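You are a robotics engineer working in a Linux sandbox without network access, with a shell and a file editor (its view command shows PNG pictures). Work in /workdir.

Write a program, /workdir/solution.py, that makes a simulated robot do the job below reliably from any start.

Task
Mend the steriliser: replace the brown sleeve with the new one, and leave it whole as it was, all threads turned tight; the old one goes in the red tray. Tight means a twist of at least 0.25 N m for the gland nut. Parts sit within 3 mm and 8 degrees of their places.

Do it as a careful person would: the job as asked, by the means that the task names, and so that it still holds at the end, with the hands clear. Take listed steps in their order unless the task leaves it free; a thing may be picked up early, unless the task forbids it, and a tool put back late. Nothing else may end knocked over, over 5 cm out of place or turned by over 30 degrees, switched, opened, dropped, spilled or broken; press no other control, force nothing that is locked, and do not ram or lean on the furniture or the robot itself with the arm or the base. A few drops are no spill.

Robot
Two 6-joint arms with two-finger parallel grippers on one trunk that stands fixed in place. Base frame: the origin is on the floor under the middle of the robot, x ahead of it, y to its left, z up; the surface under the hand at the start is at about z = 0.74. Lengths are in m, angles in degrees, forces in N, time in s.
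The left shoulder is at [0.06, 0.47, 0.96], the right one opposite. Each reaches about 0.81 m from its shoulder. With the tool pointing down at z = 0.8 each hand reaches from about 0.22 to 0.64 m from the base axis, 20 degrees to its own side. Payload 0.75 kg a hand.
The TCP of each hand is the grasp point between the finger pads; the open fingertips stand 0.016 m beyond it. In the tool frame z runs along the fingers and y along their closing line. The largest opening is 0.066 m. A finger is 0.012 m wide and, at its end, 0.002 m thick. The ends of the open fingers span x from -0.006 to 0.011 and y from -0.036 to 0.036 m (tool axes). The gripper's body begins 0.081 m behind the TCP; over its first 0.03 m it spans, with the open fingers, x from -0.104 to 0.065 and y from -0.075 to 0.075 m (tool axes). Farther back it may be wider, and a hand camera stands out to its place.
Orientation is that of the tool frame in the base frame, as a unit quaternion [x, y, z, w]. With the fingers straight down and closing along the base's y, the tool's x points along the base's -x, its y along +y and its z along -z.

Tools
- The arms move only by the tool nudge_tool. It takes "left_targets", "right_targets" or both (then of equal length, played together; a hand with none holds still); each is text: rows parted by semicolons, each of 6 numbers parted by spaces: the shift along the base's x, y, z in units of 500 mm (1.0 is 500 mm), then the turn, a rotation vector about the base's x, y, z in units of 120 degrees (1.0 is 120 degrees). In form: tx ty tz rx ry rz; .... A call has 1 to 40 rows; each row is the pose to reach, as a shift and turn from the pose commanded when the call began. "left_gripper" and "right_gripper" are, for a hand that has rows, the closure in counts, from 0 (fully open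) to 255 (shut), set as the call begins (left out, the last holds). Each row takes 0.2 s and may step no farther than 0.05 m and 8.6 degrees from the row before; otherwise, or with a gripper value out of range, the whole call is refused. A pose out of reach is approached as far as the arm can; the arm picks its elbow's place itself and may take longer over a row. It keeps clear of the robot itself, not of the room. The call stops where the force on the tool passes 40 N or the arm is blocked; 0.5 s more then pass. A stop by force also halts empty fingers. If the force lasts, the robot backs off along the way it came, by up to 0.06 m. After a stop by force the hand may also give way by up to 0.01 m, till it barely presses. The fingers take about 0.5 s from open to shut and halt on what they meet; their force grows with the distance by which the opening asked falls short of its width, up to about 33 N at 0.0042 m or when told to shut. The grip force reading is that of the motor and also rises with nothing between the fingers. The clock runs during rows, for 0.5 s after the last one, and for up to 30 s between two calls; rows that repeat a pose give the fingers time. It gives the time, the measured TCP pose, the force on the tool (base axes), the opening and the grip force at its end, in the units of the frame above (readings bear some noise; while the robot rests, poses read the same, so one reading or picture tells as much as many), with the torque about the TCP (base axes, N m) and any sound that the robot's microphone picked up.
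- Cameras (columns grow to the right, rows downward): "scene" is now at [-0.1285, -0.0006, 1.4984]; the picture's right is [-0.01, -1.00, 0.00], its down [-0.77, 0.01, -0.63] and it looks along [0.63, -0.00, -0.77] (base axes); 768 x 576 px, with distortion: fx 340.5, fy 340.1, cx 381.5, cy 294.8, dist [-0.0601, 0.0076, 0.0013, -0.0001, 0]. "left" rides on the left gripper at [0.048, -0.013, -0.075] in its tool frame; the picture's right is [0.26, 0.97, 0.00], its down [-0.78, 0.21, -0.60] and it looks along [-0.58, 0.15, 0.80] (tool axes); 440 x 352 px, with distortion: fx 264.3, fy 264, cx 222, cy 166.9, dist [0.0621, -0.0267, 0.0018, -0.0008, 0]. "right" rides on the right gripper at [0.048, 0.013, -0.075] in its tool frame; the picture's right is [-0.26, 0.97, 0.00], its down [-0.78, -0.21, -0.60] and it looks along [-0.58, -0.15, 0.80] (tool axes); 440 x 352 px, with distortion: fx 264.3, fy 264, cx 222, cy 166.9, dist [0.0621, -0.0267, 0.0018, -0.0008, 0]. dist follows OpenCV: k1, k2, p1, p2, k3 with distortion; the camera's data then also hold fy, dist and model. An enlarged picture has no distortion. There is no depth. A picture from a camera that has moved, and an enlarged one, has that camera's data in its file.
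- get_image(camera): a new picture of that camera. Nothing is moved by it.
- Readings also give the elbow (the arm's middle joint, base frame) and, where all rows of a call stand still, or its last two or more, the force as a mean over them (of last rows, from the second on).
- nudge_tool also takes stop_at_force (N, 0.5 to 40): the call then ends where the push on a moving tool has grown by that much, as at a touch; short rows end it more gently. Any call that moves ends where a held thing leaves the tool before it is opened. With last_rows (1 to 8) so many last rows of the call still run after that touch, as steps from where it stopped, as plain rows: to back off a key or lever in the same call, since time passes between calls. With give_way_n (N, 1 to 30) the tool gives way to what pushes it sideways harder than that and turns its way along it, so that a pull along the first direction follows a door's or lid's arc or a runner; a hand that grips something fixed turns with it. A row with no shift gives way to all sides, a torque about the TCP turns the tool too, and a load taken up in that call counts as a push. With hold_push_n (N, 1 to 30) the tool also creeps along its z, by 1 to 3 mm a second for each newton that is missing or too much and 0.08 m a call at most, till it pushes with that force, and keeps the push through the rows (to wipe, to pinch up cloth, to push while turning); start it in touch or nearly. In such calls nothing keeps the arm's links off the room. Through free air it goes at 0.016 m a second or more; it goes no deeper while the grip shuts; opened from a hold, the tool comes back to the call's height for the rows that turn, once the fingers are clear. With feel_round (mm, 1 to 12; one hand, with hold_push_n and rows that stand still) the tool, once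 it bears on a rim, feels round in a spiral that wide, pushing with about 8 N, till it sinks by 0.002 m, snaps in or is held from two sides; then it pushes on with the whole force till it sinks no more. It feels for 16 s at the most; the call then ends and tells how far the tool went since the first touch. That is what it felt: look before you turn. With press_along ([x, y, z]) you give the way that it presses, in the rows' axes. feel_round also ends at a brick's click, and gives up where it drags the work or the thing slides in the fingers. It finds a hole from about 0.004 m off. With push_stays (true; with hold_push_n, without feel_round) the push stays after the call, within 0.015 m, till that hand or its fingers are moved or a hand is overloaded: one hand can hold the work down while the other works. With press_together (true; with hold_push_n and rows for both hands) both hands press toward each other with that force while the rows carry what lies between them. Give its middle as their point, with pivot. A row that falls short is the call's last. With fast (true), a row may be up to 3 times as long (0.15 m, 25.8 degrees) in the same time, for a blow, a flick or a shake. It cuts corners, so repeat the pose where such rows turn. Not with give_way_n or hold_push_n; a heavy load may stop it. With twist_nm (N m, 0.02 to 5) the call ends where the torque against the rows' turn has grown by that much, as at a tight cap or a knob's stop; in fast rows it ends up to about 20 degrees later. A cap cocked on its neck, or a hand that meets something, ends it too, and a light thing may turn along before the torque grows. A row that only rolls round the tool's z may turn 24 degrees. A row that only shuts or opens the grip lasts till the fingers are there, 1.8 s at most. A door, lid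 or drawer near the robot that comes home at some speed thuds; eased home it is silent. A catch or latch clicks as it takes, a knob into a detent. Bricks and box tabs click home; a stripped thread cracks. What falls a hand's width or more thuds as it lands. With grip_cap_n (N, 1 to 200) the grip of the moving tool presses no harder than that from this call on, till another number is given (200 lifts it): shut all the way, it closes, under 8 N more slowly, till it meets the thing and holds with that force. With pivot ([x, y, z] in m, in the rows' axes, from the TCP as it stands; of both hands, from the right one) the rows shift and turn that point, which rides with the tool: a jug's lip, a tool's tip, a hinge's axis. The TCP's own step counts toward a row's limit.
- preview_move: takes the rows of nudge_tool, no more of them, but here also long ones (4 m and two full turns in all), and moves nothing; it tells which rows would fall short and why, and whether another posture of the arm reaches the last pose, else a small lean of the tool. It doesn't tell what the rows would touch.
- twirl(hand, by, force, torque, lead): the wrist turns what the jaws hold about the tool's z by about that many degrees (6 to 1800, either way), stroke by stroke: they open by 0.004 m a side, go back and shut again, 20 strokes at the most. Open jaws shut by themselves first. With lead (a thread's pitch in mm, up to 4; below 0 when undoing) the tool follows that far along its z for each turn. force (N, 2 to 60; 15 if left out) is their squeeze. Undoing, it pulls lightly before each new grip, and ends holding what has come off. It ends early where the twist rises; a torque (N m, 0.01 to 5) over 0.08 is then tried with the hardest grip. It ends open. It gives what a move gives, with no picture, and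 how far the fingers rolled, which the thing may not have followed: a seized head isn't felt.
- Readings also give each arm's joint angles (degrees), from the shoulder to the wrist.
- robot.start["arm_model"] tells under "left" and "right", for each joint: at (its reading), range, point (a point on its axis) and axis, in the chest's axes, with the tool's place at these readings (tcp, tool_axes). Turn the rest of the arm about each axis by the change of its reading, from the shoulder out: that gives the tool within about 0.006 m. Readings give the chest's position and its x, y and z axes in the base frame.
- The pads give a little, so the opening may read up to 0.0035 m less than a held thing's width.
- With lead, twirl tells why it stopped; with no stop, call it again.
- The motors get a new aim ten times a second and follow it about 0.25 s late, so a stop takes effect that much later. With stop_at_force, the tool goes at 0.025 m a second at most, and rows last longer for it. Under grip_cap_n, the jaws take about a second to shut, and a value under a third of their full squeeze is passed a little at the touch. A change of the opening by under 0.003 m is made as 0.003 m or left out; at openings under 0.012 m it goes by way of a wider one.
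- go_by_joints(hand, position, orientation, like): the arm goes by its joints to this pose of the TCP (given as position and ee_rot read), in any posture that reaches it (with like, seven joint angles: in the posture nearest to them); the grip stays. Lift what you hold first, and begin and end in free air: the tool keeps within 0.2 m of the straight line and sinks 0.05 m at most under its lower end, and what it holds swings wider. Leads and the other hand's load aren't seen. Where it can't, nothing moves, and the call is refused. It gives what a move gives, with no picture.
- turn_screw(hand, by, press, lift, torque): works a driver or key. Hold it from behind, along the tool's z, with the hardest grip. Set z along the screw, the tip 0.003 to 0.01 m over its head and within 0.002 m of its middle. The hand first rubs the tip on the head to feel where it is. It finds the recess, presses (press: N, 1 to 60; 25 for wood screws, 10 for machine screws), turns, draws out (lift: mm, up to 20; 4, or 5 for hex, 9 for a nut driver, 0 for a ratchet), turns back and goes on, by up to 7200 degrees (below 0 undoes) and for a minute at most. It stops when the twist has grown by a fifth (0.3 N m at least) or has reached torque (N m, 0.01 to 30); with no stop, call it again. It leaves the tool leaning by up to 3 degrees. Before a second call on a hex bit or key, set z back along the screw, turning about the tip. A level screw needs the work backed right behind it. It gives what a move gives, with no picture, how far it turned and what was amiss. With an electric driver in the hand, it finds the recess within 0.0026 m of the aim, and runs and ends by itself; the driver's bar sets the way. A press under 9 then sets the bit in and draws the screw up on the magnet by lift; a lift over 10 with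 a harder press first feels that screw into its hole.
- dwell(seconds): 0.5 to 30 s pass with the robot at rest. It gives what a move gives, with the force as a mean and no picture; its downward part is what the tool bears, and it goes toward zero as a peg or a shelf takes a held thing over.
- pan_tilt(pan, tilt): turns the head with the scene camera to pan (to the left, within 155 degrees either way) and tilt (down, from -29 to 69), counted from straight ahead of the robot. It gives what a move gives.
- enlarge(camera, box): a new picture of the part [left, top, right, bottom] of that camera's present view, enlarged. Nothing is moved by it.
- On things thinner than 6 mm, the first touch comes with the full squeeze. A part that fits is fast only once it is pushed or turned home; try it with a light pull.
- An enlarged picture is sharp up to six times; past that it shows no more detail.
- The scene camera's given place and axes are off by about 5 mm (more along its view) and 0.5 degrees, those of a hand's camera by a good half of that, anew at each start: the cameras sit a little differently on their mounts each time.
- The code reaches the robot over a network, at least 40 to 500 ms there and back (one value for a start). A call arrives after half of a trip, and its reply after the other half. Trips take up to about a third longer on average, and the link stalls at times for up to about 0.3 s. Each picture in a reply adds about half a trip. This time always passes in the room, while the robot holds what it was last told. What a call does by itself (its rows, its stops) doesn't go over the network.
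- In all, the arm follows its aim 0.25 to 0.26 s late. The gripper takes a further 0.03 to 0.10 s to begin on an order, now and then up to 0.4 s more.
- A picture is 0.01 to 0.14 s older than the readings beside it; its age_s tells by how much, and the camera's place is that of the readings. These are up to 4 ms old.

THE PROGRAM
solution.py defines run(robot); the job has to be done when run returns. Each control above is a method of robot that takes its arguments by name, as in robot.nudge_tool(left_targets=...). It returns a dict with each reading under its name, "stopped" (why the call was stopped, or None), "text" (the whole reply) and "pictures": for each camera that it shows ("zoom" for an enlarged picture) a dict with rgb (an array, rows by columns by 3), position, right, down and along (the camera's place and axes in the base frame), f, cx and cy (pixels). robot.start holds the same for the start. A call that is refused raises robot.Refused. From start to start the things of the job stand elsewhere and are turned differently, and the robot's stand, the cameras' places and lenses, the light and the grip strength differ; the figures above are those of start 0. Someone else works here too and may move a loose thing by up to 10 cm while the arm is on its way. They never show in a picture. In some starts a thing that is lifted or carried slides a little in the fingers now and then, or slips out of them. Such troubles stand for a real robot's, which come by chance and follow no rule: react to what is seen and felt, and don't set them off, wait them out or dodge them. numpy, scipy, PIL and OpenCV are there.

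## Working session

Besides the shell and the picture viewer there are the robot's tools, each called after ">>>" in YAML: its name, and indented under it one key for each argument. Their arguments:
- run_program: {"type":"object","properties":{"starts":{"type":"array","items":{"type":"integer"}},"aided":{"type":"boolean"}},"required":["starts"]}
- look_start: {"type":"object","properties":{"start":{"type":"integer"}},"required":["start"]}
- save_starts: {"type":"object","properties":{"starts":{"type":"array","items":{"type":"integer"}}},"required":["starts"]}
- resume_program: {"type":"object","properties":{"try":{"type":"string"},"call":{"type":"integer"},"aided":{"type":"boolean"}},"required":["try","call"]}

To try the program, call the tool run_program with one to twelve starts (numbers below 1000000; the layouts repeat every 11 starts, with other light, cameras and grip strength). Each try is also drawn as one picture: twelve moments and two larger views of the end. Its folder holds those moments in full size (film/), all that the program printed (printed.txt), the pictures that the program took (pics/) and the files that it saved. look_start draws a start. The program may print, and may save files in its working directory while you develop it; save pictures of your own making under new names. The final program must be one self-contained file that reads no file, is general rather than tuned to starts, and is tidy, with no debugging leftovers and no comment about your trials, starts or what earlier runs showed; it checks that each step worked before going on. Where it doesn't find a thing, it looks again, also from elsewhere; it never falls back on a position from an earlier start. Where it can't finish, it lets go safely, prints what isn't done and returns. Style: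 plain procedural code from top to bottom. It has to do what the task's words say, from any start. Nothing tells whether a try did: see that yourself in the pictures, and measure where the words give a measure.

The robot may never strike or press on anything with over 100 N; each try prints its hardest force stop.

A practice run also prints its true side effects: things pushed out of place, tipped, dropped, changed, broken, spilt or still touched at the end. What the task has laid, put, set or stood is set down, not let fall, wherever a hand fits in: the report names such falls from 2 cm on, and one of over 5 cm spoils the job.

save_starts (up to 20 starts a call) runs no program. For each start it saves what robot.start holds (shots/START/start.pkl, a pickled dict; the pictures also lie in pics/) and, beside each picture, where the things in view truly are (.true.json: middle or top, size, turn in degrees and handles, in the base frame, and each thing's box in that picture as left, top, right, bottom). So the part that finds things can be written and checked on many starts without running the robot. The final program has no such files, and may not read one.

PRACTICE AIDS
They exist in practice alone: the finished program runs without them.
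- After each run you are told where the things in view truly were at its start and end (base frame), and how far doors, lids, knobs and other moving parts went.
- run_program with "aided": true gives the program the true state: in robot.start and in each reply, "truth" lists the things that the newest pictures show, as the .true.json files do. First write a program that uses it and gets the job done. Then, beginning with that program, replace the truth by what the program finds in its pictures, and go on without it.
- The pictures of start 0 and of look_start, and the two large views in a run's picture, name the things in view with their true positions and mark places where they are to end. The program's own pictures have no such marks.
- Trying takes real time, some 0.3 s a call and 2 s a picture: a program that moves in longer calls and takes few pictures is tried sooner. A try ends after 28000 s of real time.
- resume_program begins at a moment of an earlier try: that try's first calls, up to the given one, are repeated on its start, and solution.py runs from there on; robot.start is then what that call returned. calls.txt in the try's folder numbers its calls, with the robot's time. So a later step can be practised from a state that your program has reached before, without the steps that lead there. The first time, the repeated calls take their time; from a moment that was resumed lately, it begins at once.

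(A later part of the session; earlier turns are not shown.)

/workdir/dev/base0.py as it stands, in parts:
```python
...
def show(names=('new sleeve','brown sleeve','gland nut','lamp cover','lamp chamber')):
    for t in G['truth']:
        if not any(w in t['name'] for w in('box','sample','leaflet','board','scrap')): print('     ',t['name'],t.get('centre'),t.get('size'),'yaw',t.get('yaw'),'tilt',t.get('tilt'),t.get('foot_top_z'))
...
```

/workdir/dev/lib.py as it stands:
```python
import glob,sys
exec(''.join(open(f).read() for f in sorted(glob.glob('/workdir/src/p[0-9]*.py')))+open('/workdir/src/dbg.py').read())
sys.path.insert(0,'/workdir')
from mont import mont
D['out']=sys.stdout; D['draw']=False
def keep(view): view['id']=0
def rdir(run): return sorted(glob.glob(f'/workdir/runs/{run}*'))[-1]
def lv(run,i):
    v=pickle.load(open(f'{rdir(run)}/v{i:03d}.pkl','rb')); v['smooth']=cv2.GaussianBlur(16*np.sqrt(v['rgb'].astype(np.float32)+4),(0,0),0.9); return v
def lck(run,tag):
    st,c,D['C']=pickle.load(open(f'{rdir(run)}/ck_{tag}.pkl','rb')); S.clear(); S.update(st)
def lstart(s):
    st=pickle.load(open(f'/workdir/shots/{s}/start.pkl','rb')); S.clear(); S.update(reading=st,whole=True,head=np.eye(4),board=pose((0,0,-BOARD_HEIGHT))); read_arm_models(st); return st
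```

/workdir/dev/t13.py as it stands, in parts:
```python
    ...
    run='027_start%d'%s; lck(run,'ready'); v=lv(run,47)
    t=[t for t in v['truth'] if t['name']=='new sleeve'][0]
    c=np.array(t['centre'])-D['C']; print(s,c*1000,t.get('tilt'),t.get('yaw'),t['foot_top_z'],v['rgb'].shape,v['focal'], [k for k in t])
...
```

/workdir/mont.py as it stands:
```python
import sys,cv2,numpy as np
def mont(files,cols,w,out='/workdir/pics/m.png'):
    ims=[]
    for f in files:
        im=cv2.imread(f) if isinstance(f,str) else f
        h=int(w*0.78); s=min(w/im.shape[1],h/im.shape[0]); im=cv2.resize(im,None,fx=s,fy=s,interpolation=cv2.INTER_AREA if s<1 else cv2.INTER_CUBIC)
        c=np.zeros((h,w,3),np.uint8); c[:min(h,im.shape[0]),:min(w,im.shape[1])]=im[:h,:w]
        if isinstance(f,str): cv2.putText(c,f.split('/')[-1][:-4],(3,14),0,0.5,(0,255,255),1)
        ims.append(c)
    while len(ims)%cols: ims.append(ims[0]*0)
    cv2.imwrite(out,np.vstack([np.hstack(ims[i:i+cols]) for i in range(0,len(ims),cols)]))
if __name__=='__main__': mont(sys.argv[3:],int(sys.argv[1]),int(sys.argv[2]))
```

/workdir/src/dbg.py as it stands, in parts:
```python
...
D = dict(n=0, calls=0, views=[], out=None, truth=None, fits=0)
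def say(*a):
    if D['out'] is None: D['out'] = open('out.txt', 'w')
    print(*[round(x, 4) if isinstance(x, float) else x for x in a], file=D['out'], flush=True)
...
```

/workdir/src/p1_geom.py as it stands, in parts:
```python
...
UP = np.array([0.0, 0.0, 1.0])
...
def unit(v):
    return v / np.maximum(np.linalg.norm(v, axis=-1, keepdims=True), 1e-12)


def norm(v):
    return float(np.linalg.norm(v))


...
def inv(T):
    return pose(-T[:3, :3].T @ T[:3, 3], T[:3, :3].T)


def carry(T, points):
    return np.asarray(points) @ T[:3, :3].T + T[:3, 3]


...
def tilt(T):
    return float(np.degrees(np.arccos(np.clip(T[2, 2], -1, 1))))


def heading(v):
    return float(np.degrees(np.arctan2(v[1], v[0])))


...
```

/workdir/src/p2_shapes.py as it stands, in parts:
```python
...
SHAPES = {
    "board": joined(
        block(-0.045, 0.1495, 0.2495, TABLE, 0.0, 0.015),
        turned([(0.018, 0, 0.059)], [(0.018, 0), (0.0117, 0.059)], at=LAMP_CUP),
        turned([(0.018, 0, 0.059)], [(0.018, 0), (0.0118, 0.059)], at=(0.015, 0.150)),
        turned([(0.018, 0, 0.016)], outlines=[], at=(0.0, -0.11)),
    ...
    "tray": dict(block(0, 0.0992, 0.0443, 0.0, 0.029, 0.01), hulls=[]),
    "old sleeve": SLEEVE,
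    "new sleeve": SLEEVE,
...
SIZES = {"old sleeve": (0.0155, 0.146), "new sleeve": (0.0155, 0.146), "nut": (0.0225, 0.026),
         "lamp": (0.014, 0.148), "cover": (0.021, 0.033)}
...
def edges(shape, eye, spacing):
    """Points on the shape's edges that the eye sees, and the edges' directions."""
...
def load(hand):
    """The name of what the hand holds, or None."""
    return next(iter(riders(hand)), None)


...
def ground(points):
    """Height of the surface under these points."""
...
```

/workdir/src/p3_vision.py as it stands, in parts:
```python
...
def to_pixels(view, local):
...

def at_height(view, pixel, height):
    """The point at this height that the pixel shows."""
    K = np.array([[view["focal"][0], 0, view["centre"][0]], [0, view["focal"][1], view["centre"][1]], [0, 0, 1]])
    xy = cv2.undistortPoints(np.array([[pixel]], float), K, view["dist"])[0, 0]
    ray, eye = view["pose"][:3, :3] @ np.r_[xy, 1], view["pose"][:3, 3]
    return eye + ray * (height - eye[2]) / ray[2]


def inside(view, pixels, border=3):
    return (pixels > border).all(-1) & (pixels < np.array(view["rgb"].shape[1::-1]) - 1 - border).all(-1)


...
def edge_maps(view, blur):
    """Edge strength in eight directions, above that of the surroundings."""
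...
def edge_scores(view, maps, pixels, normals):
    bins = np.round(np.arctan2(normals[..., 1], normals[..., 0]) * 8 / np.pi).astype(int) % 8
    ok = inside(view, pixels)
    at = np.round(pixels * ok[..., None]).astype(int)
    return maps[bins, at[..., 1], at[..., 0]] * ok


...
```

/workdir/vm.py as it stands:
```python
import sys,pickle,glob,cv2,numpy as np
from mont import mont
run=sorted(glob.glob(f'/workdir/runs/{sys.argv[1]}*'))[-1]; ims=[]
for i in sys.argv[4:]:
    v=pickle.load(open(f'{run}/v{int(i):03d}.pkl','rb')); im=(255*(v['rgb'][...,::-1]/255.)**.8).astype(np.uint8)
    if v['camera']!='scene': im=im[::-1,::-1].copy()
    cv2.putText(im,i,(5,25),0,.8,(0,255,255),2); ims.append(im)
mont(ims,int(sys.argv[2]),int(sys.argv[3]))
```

```bash
cd /workdir; for r in 016 017 018 019 020 024 025; do echo $r $(ls runs/${r}_start2/v*.pkl | xargs -n1 basename | tr '\n' ' ' | cut -c1-300); done; ls runs/025_start2/film runs/025_start2/pics | head -60
```

```text
016
017 v132.pkl v141.pkl v150.pkl v161.pkl v164.pkl v165.pkl v172.pkl v175.pkl v176.pkl v177.pkl
018 v184.pkl v189.pkl v190.pkl v191.pkl v192.pkl v193.pkl v197.pkl v198.pkl v200.pkl v205.pkl v206.pkl v208.pkl v212.pkl v213.pkl v215.pkl v221.pkl v222.pkl v224.pkl v227.pkl v228.pkl v230.pkl v235.pkl v236.pkl v238.pkl v241.pkl v242.pkl v244.pkl
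019 v195.pkl v200.pkl v202.pkl v204.pkl v206.pkl v208.pkl v211.pkl v215.pkl v222.pkl
020 v224.pkl v226.pkl v228.pkl v231.pkl v234.pkl v244.pkl v254.pkl v263.pkl v272.pkl v281.pkl
024 v266.pkl v270.pkl v272.pkl v274.pkl v276.pkl v278.pkl v280.pkl v282.pkl v284.pkl v286.pkl v288.pkl v290.pkl v292.pkl v294.pkl
025 v297.pkl v300.pkl v306.pkl v308.pkl v310.pkl v312.pkl v313.pkl v315.pkl v317.pkl v319.pkl v321.pkl v323.pkl v326.pkl v330.pkl v338.pkl v340.pkl v342.pkl v344.pkl v346.pkl v348.pkl v350.pkl v352.pkl v354.pkl v357.pkl
runs/025_start2/film:
00_528s.png
01_528s.png
02_557s.png
03_557s.png
04_588s.png
05_588s.png
06_620s.png
07_620s.png
08_654s.png
09_654s.png
10_684s.png
11_684s.png

runs/025_start2/pics:
351_zoom.json
351_zoom.png
354_zoom.json
354_zoom.png
357_left.json
357_left.png
364_zoom.json
364_zoom.png
366_zoom.json
366_zoom.png
368_zoom.json
368_zoom.png
370_zoom.json
370_zoom.png
371_left.json
371_left.png
373_zoom.json
373_zoom.png
375_zoom.json
375_zoom.png
377_zoom.json
377_zoom.png
379_zoom.json
379_zoom.png
382_zoom.json
382_zoom.png
385_zoom.json
385_zoom.png
389_left.json
389_left.png
398_zoom.json
398_zoom.png
400_zoom.json
400_zoom.png
402_zoom.json
402_zoom.png
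404_zoom.json
404_zoom.png
406_zoom.json
406_zoom.png
408_zoom.json
408_zoom.png
410_zoom.json
410_zoom.png
412_zoom.jsonls: cannot access 'runs/016_start2/v*.pkl': No such file or directory
basename: missing operand
Try 'basename --help' for more information.
```

```bash
cd /workdir; python3 vm.py 025 4 400 300 306 308 310 312 313 323 326 330 338 354 357
```

```text
(no output)
```

View /workdir/pics/m.png

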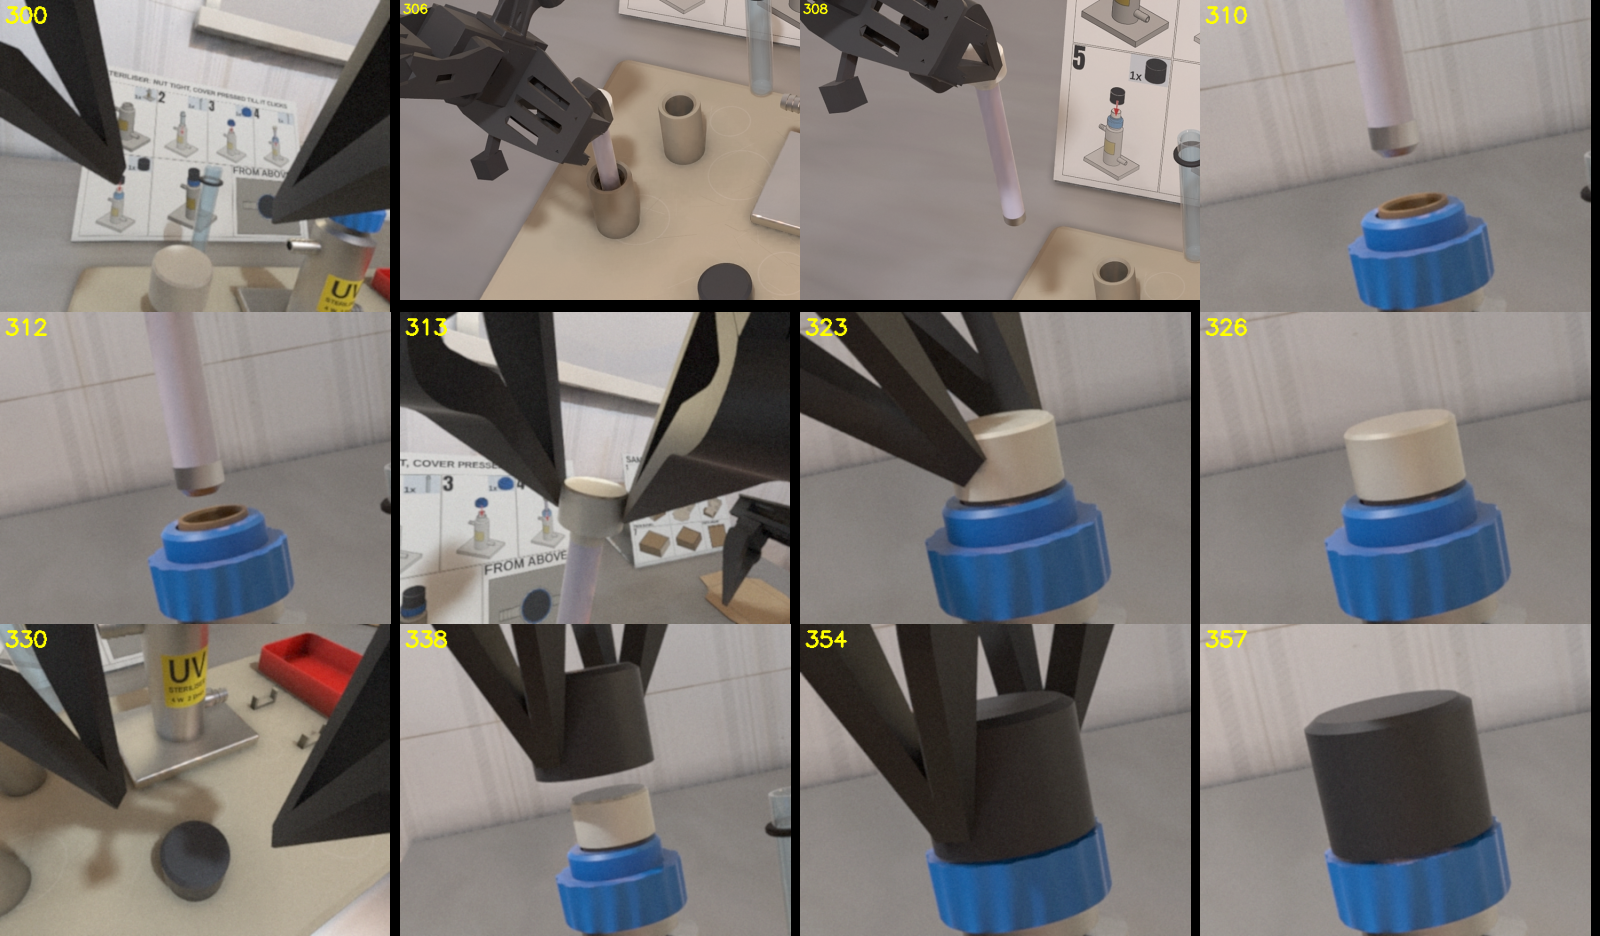

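```bash
cd /workdir; python3 - <<'E'
import re
p='src/p3_vision.py'; s=open(p).read()
old=s[s.index("def at_height(view, pixel, height):"):s.index("def inside(view")]
new='''def at_height(view, pixels, height):
    """The points at this height that the pixels show."""
    K = np.array([[view["focal"][0], 0, view["centre"][0]], [0, view["focal"][1], view["centre"][1]], [0, 0, 1]])
    xy = cv2.undistortPoints(np.array(pixels, float).reshape(-1, 1, 2), K, view["dist"])[:, 0]
    rays, eye = np.c_[xy, np.ones(len(xy))] @ view["pose"][:3, :3].T, view["pose"][:3, 3]
    points = eye + rays * ((height - eye[2]) / np.minimum(rays[:, 2], -0.01))[:, None]
    return points.reshape(np.shape(pixels)[:-1] + (3,))


'''
open(p,'w').write(s.replace(old,new))
E
cat > src/p6_find.py <<'E'


# ------------------------------------------------------------- finding the parts
# Marks tell a part from its surroundings: weights on the logarithms of red, green
# and blue, points that stand out by them, and the step to either side of those.

def along_axis(low, high):
    return np.outer(np.linspace(low, high, 8), UP)


RING_MARK = ((-0.7, -0.7, -0.7), np.array([(0.0135 * np.cos(a), 0.0135 * np.sin(a), 0.128)
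                                           for a in np.linspace(-1, 1, 7)]), (0.002, 0, -0.007))
MARKS = {
    "new sleeve": [RING_MARK, ((-8, 0, 8), along_axis(0.01, 0.105), (0, 0.015, 0))],
    "old sleeve": [RING_MARK, ((2, 0, -4), along_axis(0.01, 0.105), (0, 0.015, 0))],
    "lamp": [((0, 0, 4), along_axis(0.06, 0.12), (0, 0.011, 0))],
    "nut": [((-1, 0, 1), along_axis(0.002, 0.012) + (0.018, 0, 0), (0, 0.03, 0))],
    "cover": [((-0.5, -0.5, -0.5), along_axis(0.005, 0.03), (0, 0.027, 0))],
}
WORK_AREA = np.array([(-0.26, -0.34), (0.24, 0.36)])


def resting_poses(name, guesses, eye):
    """Poses of a part on the surface from rows of x, y (of its first mark), tilt and heading."""
    x, y, lean, way = guesses.T
    axis = np.c_[np.sin(lean) * np.cos(way), np.sin(lean) * np.sin(way), np.cos(lean)]
    foot = np.c_[x, y, 0 * x] - axis * MARKS[name][0][1][:, 2].mean()
    foot[:, 2] = ground(foot) + 0.85 * SIZES[name][0] * np.sin(lean)
    side = unit(np.cross(axis, eye - foot))
    poses = np.tile(np.eye(4), (len(x), 1, 1))
    poses[:, :3] = np.stack([np.cross(side, axis), side, axis, foot], -1)
    return poses


def pixels_of(view, poses, points):
    local = (inv(view["pose"]) @ poses)[:, :3].astype(np.float32)
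    return to_pixels(view, np.c_[points, np.ones(len(points))].astype(np.float32) @ local.transpose(0, 2, 1))


def mark_maps(view, name):
    logs = np.log(cv2.GaussianBlur(view["rgb"].astype(np.float32), (0, 0), 1.0) + 8)
    return [logs @ np.array(weights, np.float32) for weights, _, _ in MARKS[name]]


def mark_scores(view, name, maps, poses):
    """How well each pose's marks show, from 0 to 1."""
    scores = []
    for values, (_, points, step) in zip(maps, MARKS[name]):
        pixels = [pixels_of(view, poses, points + k * np.array(step)) for k in (0, 1, -1)]
        at = [np.round(p * inside(view, p)[..., None]).astype(int) for p in pixels]
        middle, a, b = (values[p[..., 1], p[..., 0]] for p in at)
        scores.append((np.clip(middle - np.maximum(a, b), 0, 1) * inside(view, pixels[0])).mean(1))
    return np.mean(scores, 0) / 2 + np.min(scores, 0) / 2


def candidates(view, name):
    """The likeliest poses of a part that stands, leans or lies anywhere in the view."""
    random, eye = np.random.default_rng(0), view["pose"][:3, 3]
    maps, outlines = mark_maps(view, name), edge_maps(view, 1.5)
    points, tangents = edges(SHAPES[name], np.array([0.5, 0, 0.5]), 0.006)

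    def scores(guesses):
        poses = resting_poses(name, guesses, eye)
        pixels = pixels_of(view, poses, points)
        along = pixels_of(view, poses, points + 0.002 * tangents) - pixels
        outline = edge_scores(view, outlines, pixels, along[..., ::-1] * (1, -1)).clip(-0.2, 1).mean(1)
        within = ((guesses[:, :2] > WORK_AREA[0]) & (guesses[:, :2] < WORK_AREA[1])).all(1)
        return (mark_scores(view, name, maps, poses) + outline) * within

    marks, step = MARKS[name][0][1:]
    width = int(1.5 * norm(step) * view["focal"][0] / norm(eye)) | 1
    odds = cv2.morphologyEx(maps[0], cv2.MORPH_TOPHAT, np.ones((width, width))).clip(0, 1).astype(float) ** 3
    count = 120000
    rows, columns = np.unravel_index(random.choice(odds.size, count, p=odds.ravel() / odds.sum()), odds.shape)
    lean = np.radians(random.uniform(-30, 150, count).clip(0, 90)) * (SIZES[name][1] > 0.1)
    spots = at_height(view, np.c_[columns, rows], marks[:, 2].mean() * np.cos(lean) + 0.012 * np.sin(lean))
    spots -= unit((eye - spots) * (1, 1, 0)) * (marks[:, 0].mean() * np.cos(lean))[:, None]
    guesses = np.c_[spots[:, :2], lean, random.uniform(0, 2 * np.pi, count)]
    guesses = guesses[np.argsort(-mark_scores(view, name, maps, resting_poses(name, guesses, eye)))[:20000]]
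    for kept, spread in ((120, 1.0), (60, 0.7), (30, 0.4), (15, 0.25), (4, 0)):
        guesses = guesses[np.argsort(-scores(guesses))]
        cells = np.round(np.c_[guesses[:, :2] / 0.025, guesses[:, 2] / 0.5])
        best = guesses[np.sort(np.unique(cells, axis=0, return_index=True)[1])[:kept]]
        guesses = np.repeat(best, 6000 // kept, 0)
        noise = spread * random.normal(0, (0.004, 0.004, 0.1, 0.1), guesses.shape)
        noise[:, 2] *= guesses[:, 2] % (np.pi / 2) > 0
        guesses = np.vstack([best, guesses + noise])
        guesses[:, 2] = guesses[:, 2].clip(0, np.pi / 2)
    say("cand", name, scores(best), best * (1000, 1000, 57.3, 57.3))  #dbg
    return resting_poses(name, best, eye)
E
cat > dev/t14.py <<'E'
exec(open('/workdir/dev/lib.py').read())
import time
for s in range(11,22):
    run='027_start%d'%s; lck(run,'ready')
    for i in map(int,sys.argv[1:]):
        v=lv(run,i)
        t=[t for t in v['truth'] if t['name']=='new sleeve']
        c=np.array(t[0]['centre'])-D['C'] if t else np.zeros(3)
        t0=time.time(); say_=say; out=[]; say=lambda *a: out.append(a)
        P=candidates(v,'new sleeve'); say=say_
        print(s,i,'%.1fs'%(time.time()-t0),out[0][2],[int(1000*norm(carry(p,(0,0,.073))-c)) for p in P],[int(tilt(p)) for p in P])
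E
python3 dev/t14.py 46 47
```

```text
11 46 2.4s [1.86 1.81 1.59 1.44] [0, 2, 13, 19] [0, 0, 14, 24]
11 47 2.1s [1.87 1.83 1.55 1.4 ] [1, 2, 14, 17] [0, 0, 14, 21]
12 46 2.2s [1.46 1.42 1.41 1.37] [9, 13, 17, 27] [44, 39, 33, 8]
12 47 2.1s [1.4  1.4  1.37 1.35] [12, 16, 272, 273] [40, 36, 43, 42]
13 46 2.1s [1.87 1.85 1.84 1.8 ] [16, 14, 16, 64] [0, 0, 0, 34]
13 47 2.0s [1.88 1.88 1.76 1.7 ] [15, 15, 16, 73] [0, 0, 0, 37]
14 46 2.0s [1.92 1.92 1.63 1.6 ] [2, 1, 45, 50] [0, 0, 32, 35]
14 47 2.1s [1.88 1.87 1.52 1.52] [1, 1, 17, 17] [0, 0, 15, 14]
15 46 2.1s [1.9  1.61 1.59 1.4 ] [1, 57, 54, 20] [0, 38, 36, 22]
15 47 2.1s [1.87 1.6  1.52 1.49] [0, 46, 57, 14] [0, 33, 38, 14]
16 46 2.1s [1.88 1.63 1.61 1.37] [0, 47, 44, 67] [0, 34, 33, 55]
16 47 2.0s [1.83 1.51 1.5  1.3 ] [1, 19, 54, 27] [0, 17, 39, 44]
17 46 2.0s [1.81 1.56 1.5  1.45] [0, 14, 14, 142] [0, 15, 9, 45]
17 47 2.0s [1.79 1.66 1.59 1.54] [0, 16, 65, 87] [0, 14, 34, 44]
18 46 2.1s [1.43 1.36 1.35 1.34] [14, 367, 16, 1] [0, 49, 0, 0]
18 47 2.2s [1.41 1.31 1.31 1.23] [0, 1, 256, 256] [0, 0, 44, 46]
19 46 2.3s [1.92 1.58 1.58 1.56] [0, 15, 72, 10] [0, 14, 39, 5]
19 47 2.0s [1.85 1.56 1.54 1.53] [0, 11, 17, 77] [0, 7, 14, 42]
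20 46 1.9s [1.9  1.89 1.61 1.59] [1, 1, 18, 17] [0, 0, 16, 17]
20 47 1.9s [1.9  1.89 1.54 1.54] [1, 1, 16, 15] [0, 0, 15, 15]
21 46 2.4s [1.79 1.65 1.4  1.37] [0, 15, 344, 171] [0, 14, 46, 43]
21 47 2.1s [1.78 1.41 1.26 1.22] [0, 15, 171, 341] [0, 14, 43, 45]
```

```bash
cd /workdir; python3 - <<'E'
import json,glob
for s in (0,1,2,6):
    f=sorted(glob.glob(f'shots/{s}/**/*scene*.true.json',recursive=True))
    if not f: print('none',s); continue
    for t in json.load(open(f[0])) if isinstance(json.load(open(f[0])),list) else json.load(open(f[0]))['things']:
        if s==1 or any(w in t['name'] for w in ('leaflet','sample','box','scrap')): print(s,{k:v for k,v in t.items() if k not in('box',)})
E
cat dev/m11.py | cut -c1-200 | tail -30; grep -n "pop\|snap" runs/*/out.txt | cut -c1-220
```

```text
0 {'name': 'scrap', 'top': [0.406, -0.235, 0.754], 'size': [0.084, 0.194], 'yaw': -90.0}
0 {'name': 'blue water sample', 'centre': [0.396, -0.395, 0.754], 'size': [0.075, 0.028, 0.028], 'yaw': -178.0, 'tilt': 0, 'foot_top_z': [0.74, 0.768]}
0 {'name': 'steriliser leaflet', 'centre': [0.696, -0.099, 0.873], 'size': [0.42, 0.193, 0.265], 'yaw': -86.0, 'tilt': 0, 'foot_top_z': [0.74, 1.005]}
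1 {'name': 'new sleeve', 'centre': [0.548, 0.157, 0.794], 'size': [0.031, 0.031, 0.146], 'yaw': 67.0, 'tilt': 47, 'foot_top_z': [0.729, 0.86]}
1 {'name': 'gland nut', 'centre': [0.386, 0.11, 0.9], 'size': [0.046, 0.046, 0.026], 'yaw': -90.0, 'tilt': 0, 'foot_top_z': [0.887, 0.913]}
1 {'name': 'lamp cover', 'centre': [0.386, 0.11, 0.921], 'size': [0.042, 0.042, 0.033], 'yaw': -90.0, 'tilt': 0, 'foot_top_z': [0.904, 0.937]}
1 {'name': 'scrap', 'top': [0.356, -0.085, 0.754], 'size': [0.084, 0.194], 'yaw': -90.0}
1 {'name': 'red tray', 'centre': [0.356, -0.085, 0.765], 'size': [0.09, 0.2, 0.03], 'yaw': -90.0, 'tilt': 0, 'foot_top_z': [0.75, 0.78]}
1 {'name': 'lamp chamber', 'centre': [0.386, 0.11, 0.822], 'size': [0.13, 0.1, 0.145], 'yaw': -90.0, 'tilt': 0, 'foot_top_z': [0.75, 0.895]}
1 {'name': 'beige work board', 'centre': [0.341, 0.11, 0.775], 'size': [0.5, 0.3, 0.07], 'yaw': -90.0, 'tilt': 0, 'foot_top_z': [0.74, 0.81]}
1 {'name': 'blue water sample', 'centre': [0.347, -0.245, 0.754], 'size': [0.075, 0.028, 0.028], 'yaw': -178.0, 'tilt': 0, 'foot_top_z': [0.74, 0.768]}
1 {'name': 'brown sample box left front ear', 'centre': [0.259, -0.332, 0.741], 'handles': [[0.238, -0.341, 0.741]], 'moves': 'turns', 'axis': [0.0, 1.0, 0.0], 'pivot': [0.286, -0.331, 0.741], 'now': -0.0, 'shut_open': [90.0, 0.0]}
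1 {'name': 'brown sample box left side', 'centre': [0.349, -0.332, 0.741], 'moves': 'turns', 'axis': [1.0, 0.0, 0.0], 'pivot': [0.349, -0.353, 0.741], 'now': 0.0, 'shut_open': [90.0, 0.0]}
2 {'name': 'scrap', 'top': [0.406, -0.035, 0.754], 'size': [0.084, 0.194], 'yaw': -90.0}
2 {'name': 'blue water sample', 'centre': [0.396, -0.195, 0.754], 'size': [0.075, 0.028, 0.028], 'yaw': -178.0, 'tilt': 0, 'foot_top_z': [0.74, 0.768]}
2 {'name': 'steriliser leaflet', 'centre': [0.706, 0.232, 0.873], 'size': [0.42, 0.193, 0.265], 'yaw': -88.0, 'tilt': 0, 'foot_top_z': [0.74, 1.005]}
2 {'name': 'brown sample box left front ear', 'centre': [0.309, -0.282, 0.741], 'handles': [[0.288, -0.291, 0.741]], 'moves': 'turns', 'axis': [0.0, 1.0, 0.0], 'pivot': [0.336, -0.281, 0.741], 'now': -0.0, 'shut_open': [90.0, 0.0]}
2 {'name': 'brown sample box left side', 'centre': [0.399, -0.282, 0.741], 'moves': 'turns', 'axis': [1.0, 0.0, 0.0], 'pivot': [0.399, -0.303, 0.741], 'now': 0.0, 'shut_open': [90.0, 0.0]}
2 {'name': 'brown sample box left back ear', 'centre': [0.487, -0.282, 0.741], 'handles': [[0.505, -0.291, 0.741]], 'moves': 'turns', 'axis': [0.0, -1.0, 0.0], 'pivot': [0.463, -0.281, 0.741], 'now': 0.0, 'shut_open': [90.0, 0.0]}
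6 {'name': 'scrap', 'top': [0.456, -0.085, 0.754], 'size': [0.084, 0.194], 'yaw': -90.0}
6 {'name': 'blue water sample', 'centre': [0.447, -0.245, 0.754], 'size': [0.075, 0.028, 0.028], 'yaw': -178.0, 'tilt': 0, 'foot_top_z': [0.74, 0.768]}
6 {'name': 'brown sample box left front ear', 'centre': [0.359, -0.332, 0.741], 'handles': [[0.338, -0.341, 0.741]], 'moves': 'turns', 'axis': [0.0, 1.0, 0.0], 'pivot': [0.386, -0.331, 0.741], 'now': -0.0, 'shut_open': [90.0, 0.0]}
def goto(h,T):
    follow(h,joint_path(h,joints(h),posture(h,T)))
def tc(name):
    return [np.array(t['centre'])-D['C'] for t in D['truth'] if t['name']==name][0]
def shift(h,d,**o):
    return glide(h,pose(d)@tool(h),step=0.005,free=False,relax=False,**o)
def run(robot):
    restore(robot,BLOB)
    h='left'; yaw=reach_heading(h,(0,0,0)); G=pose((0,0,-0.007))
    T=pose((0,0,0.160),pointing(yaw,40))@G
    goto(h,raised(T,0.05)); fingers(h,0.045); glide(h,T,step=.01); settle(h,T,tries=3,within=.001)
    fingers(h,0); close_up('right',[(0,0,.13),(0,0,.2)]); truth('brown sleeve')
    for i in range(3): shift(h,(0,0,.006)); truth('brown sleeve')
    glide(h,raised(T,0.14),step=0.01); 
    close_up('right',[(0,0,.13),(0,0,.17)],.01); picture('right'); close_up('scene',[(0,0,.13),(0,0,.2)]); close_up('scene',[(0,0,.13),(0,0,.32)]); picture(h); truth('brown sleeve','lamp chamber')
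    checkpoint('out')
    here=tool(h); c=tc('brown sleeve'); tip=carry(inv(here),c+(0,0,-.073))
    base=pose(tc('lamp chamber')*(1,1,0)-c*(1,1,0))@here
    base=raised(base,0.150-(c[2]-.073))
    for off in ((0,0),(.002,0),(-.002,0),(0,.002),(0,-.002),(.004,0),(0,.004)):
        P=pose(off+(0,))@base
        glide(h,P); settle(h,P,tip,tries=3,within=.001)
        say('OFF',off,'tip',carry(tool(h),tip)*1000); close_up('right',[(0,0,.13),(0,0,.17)],.01); close_up('scene',[(0,0,.13),(0,0,.2)]); truth('brown sleeve')
        glide(h,raised(P,-0.011),step=0.003,free=False,relax=False); say('tip',carry(tool(h),tip)*1000); close_up('right',[(0,0,.13),(0,0,.17)],.01); truth('brown sleeve')
        glide(h,raised(P,0.012),step=0.005)
runs/008_start2/out.txt:26:  #60 t147 nudge_ l  p [ -1.8  -0.5 180.4] F [-1.1, 0.4, -2.7] Tz 0.01 o 0.0405 27.0 heard: pop
runs/026_start2/out.txt:16:  #349 t672 nudge_ l  p [  2.1   0.4 174.3] F [-1.6, 2.2, 19.6] Tz 0.03 o 0.0405 27.0 heard: snap
```

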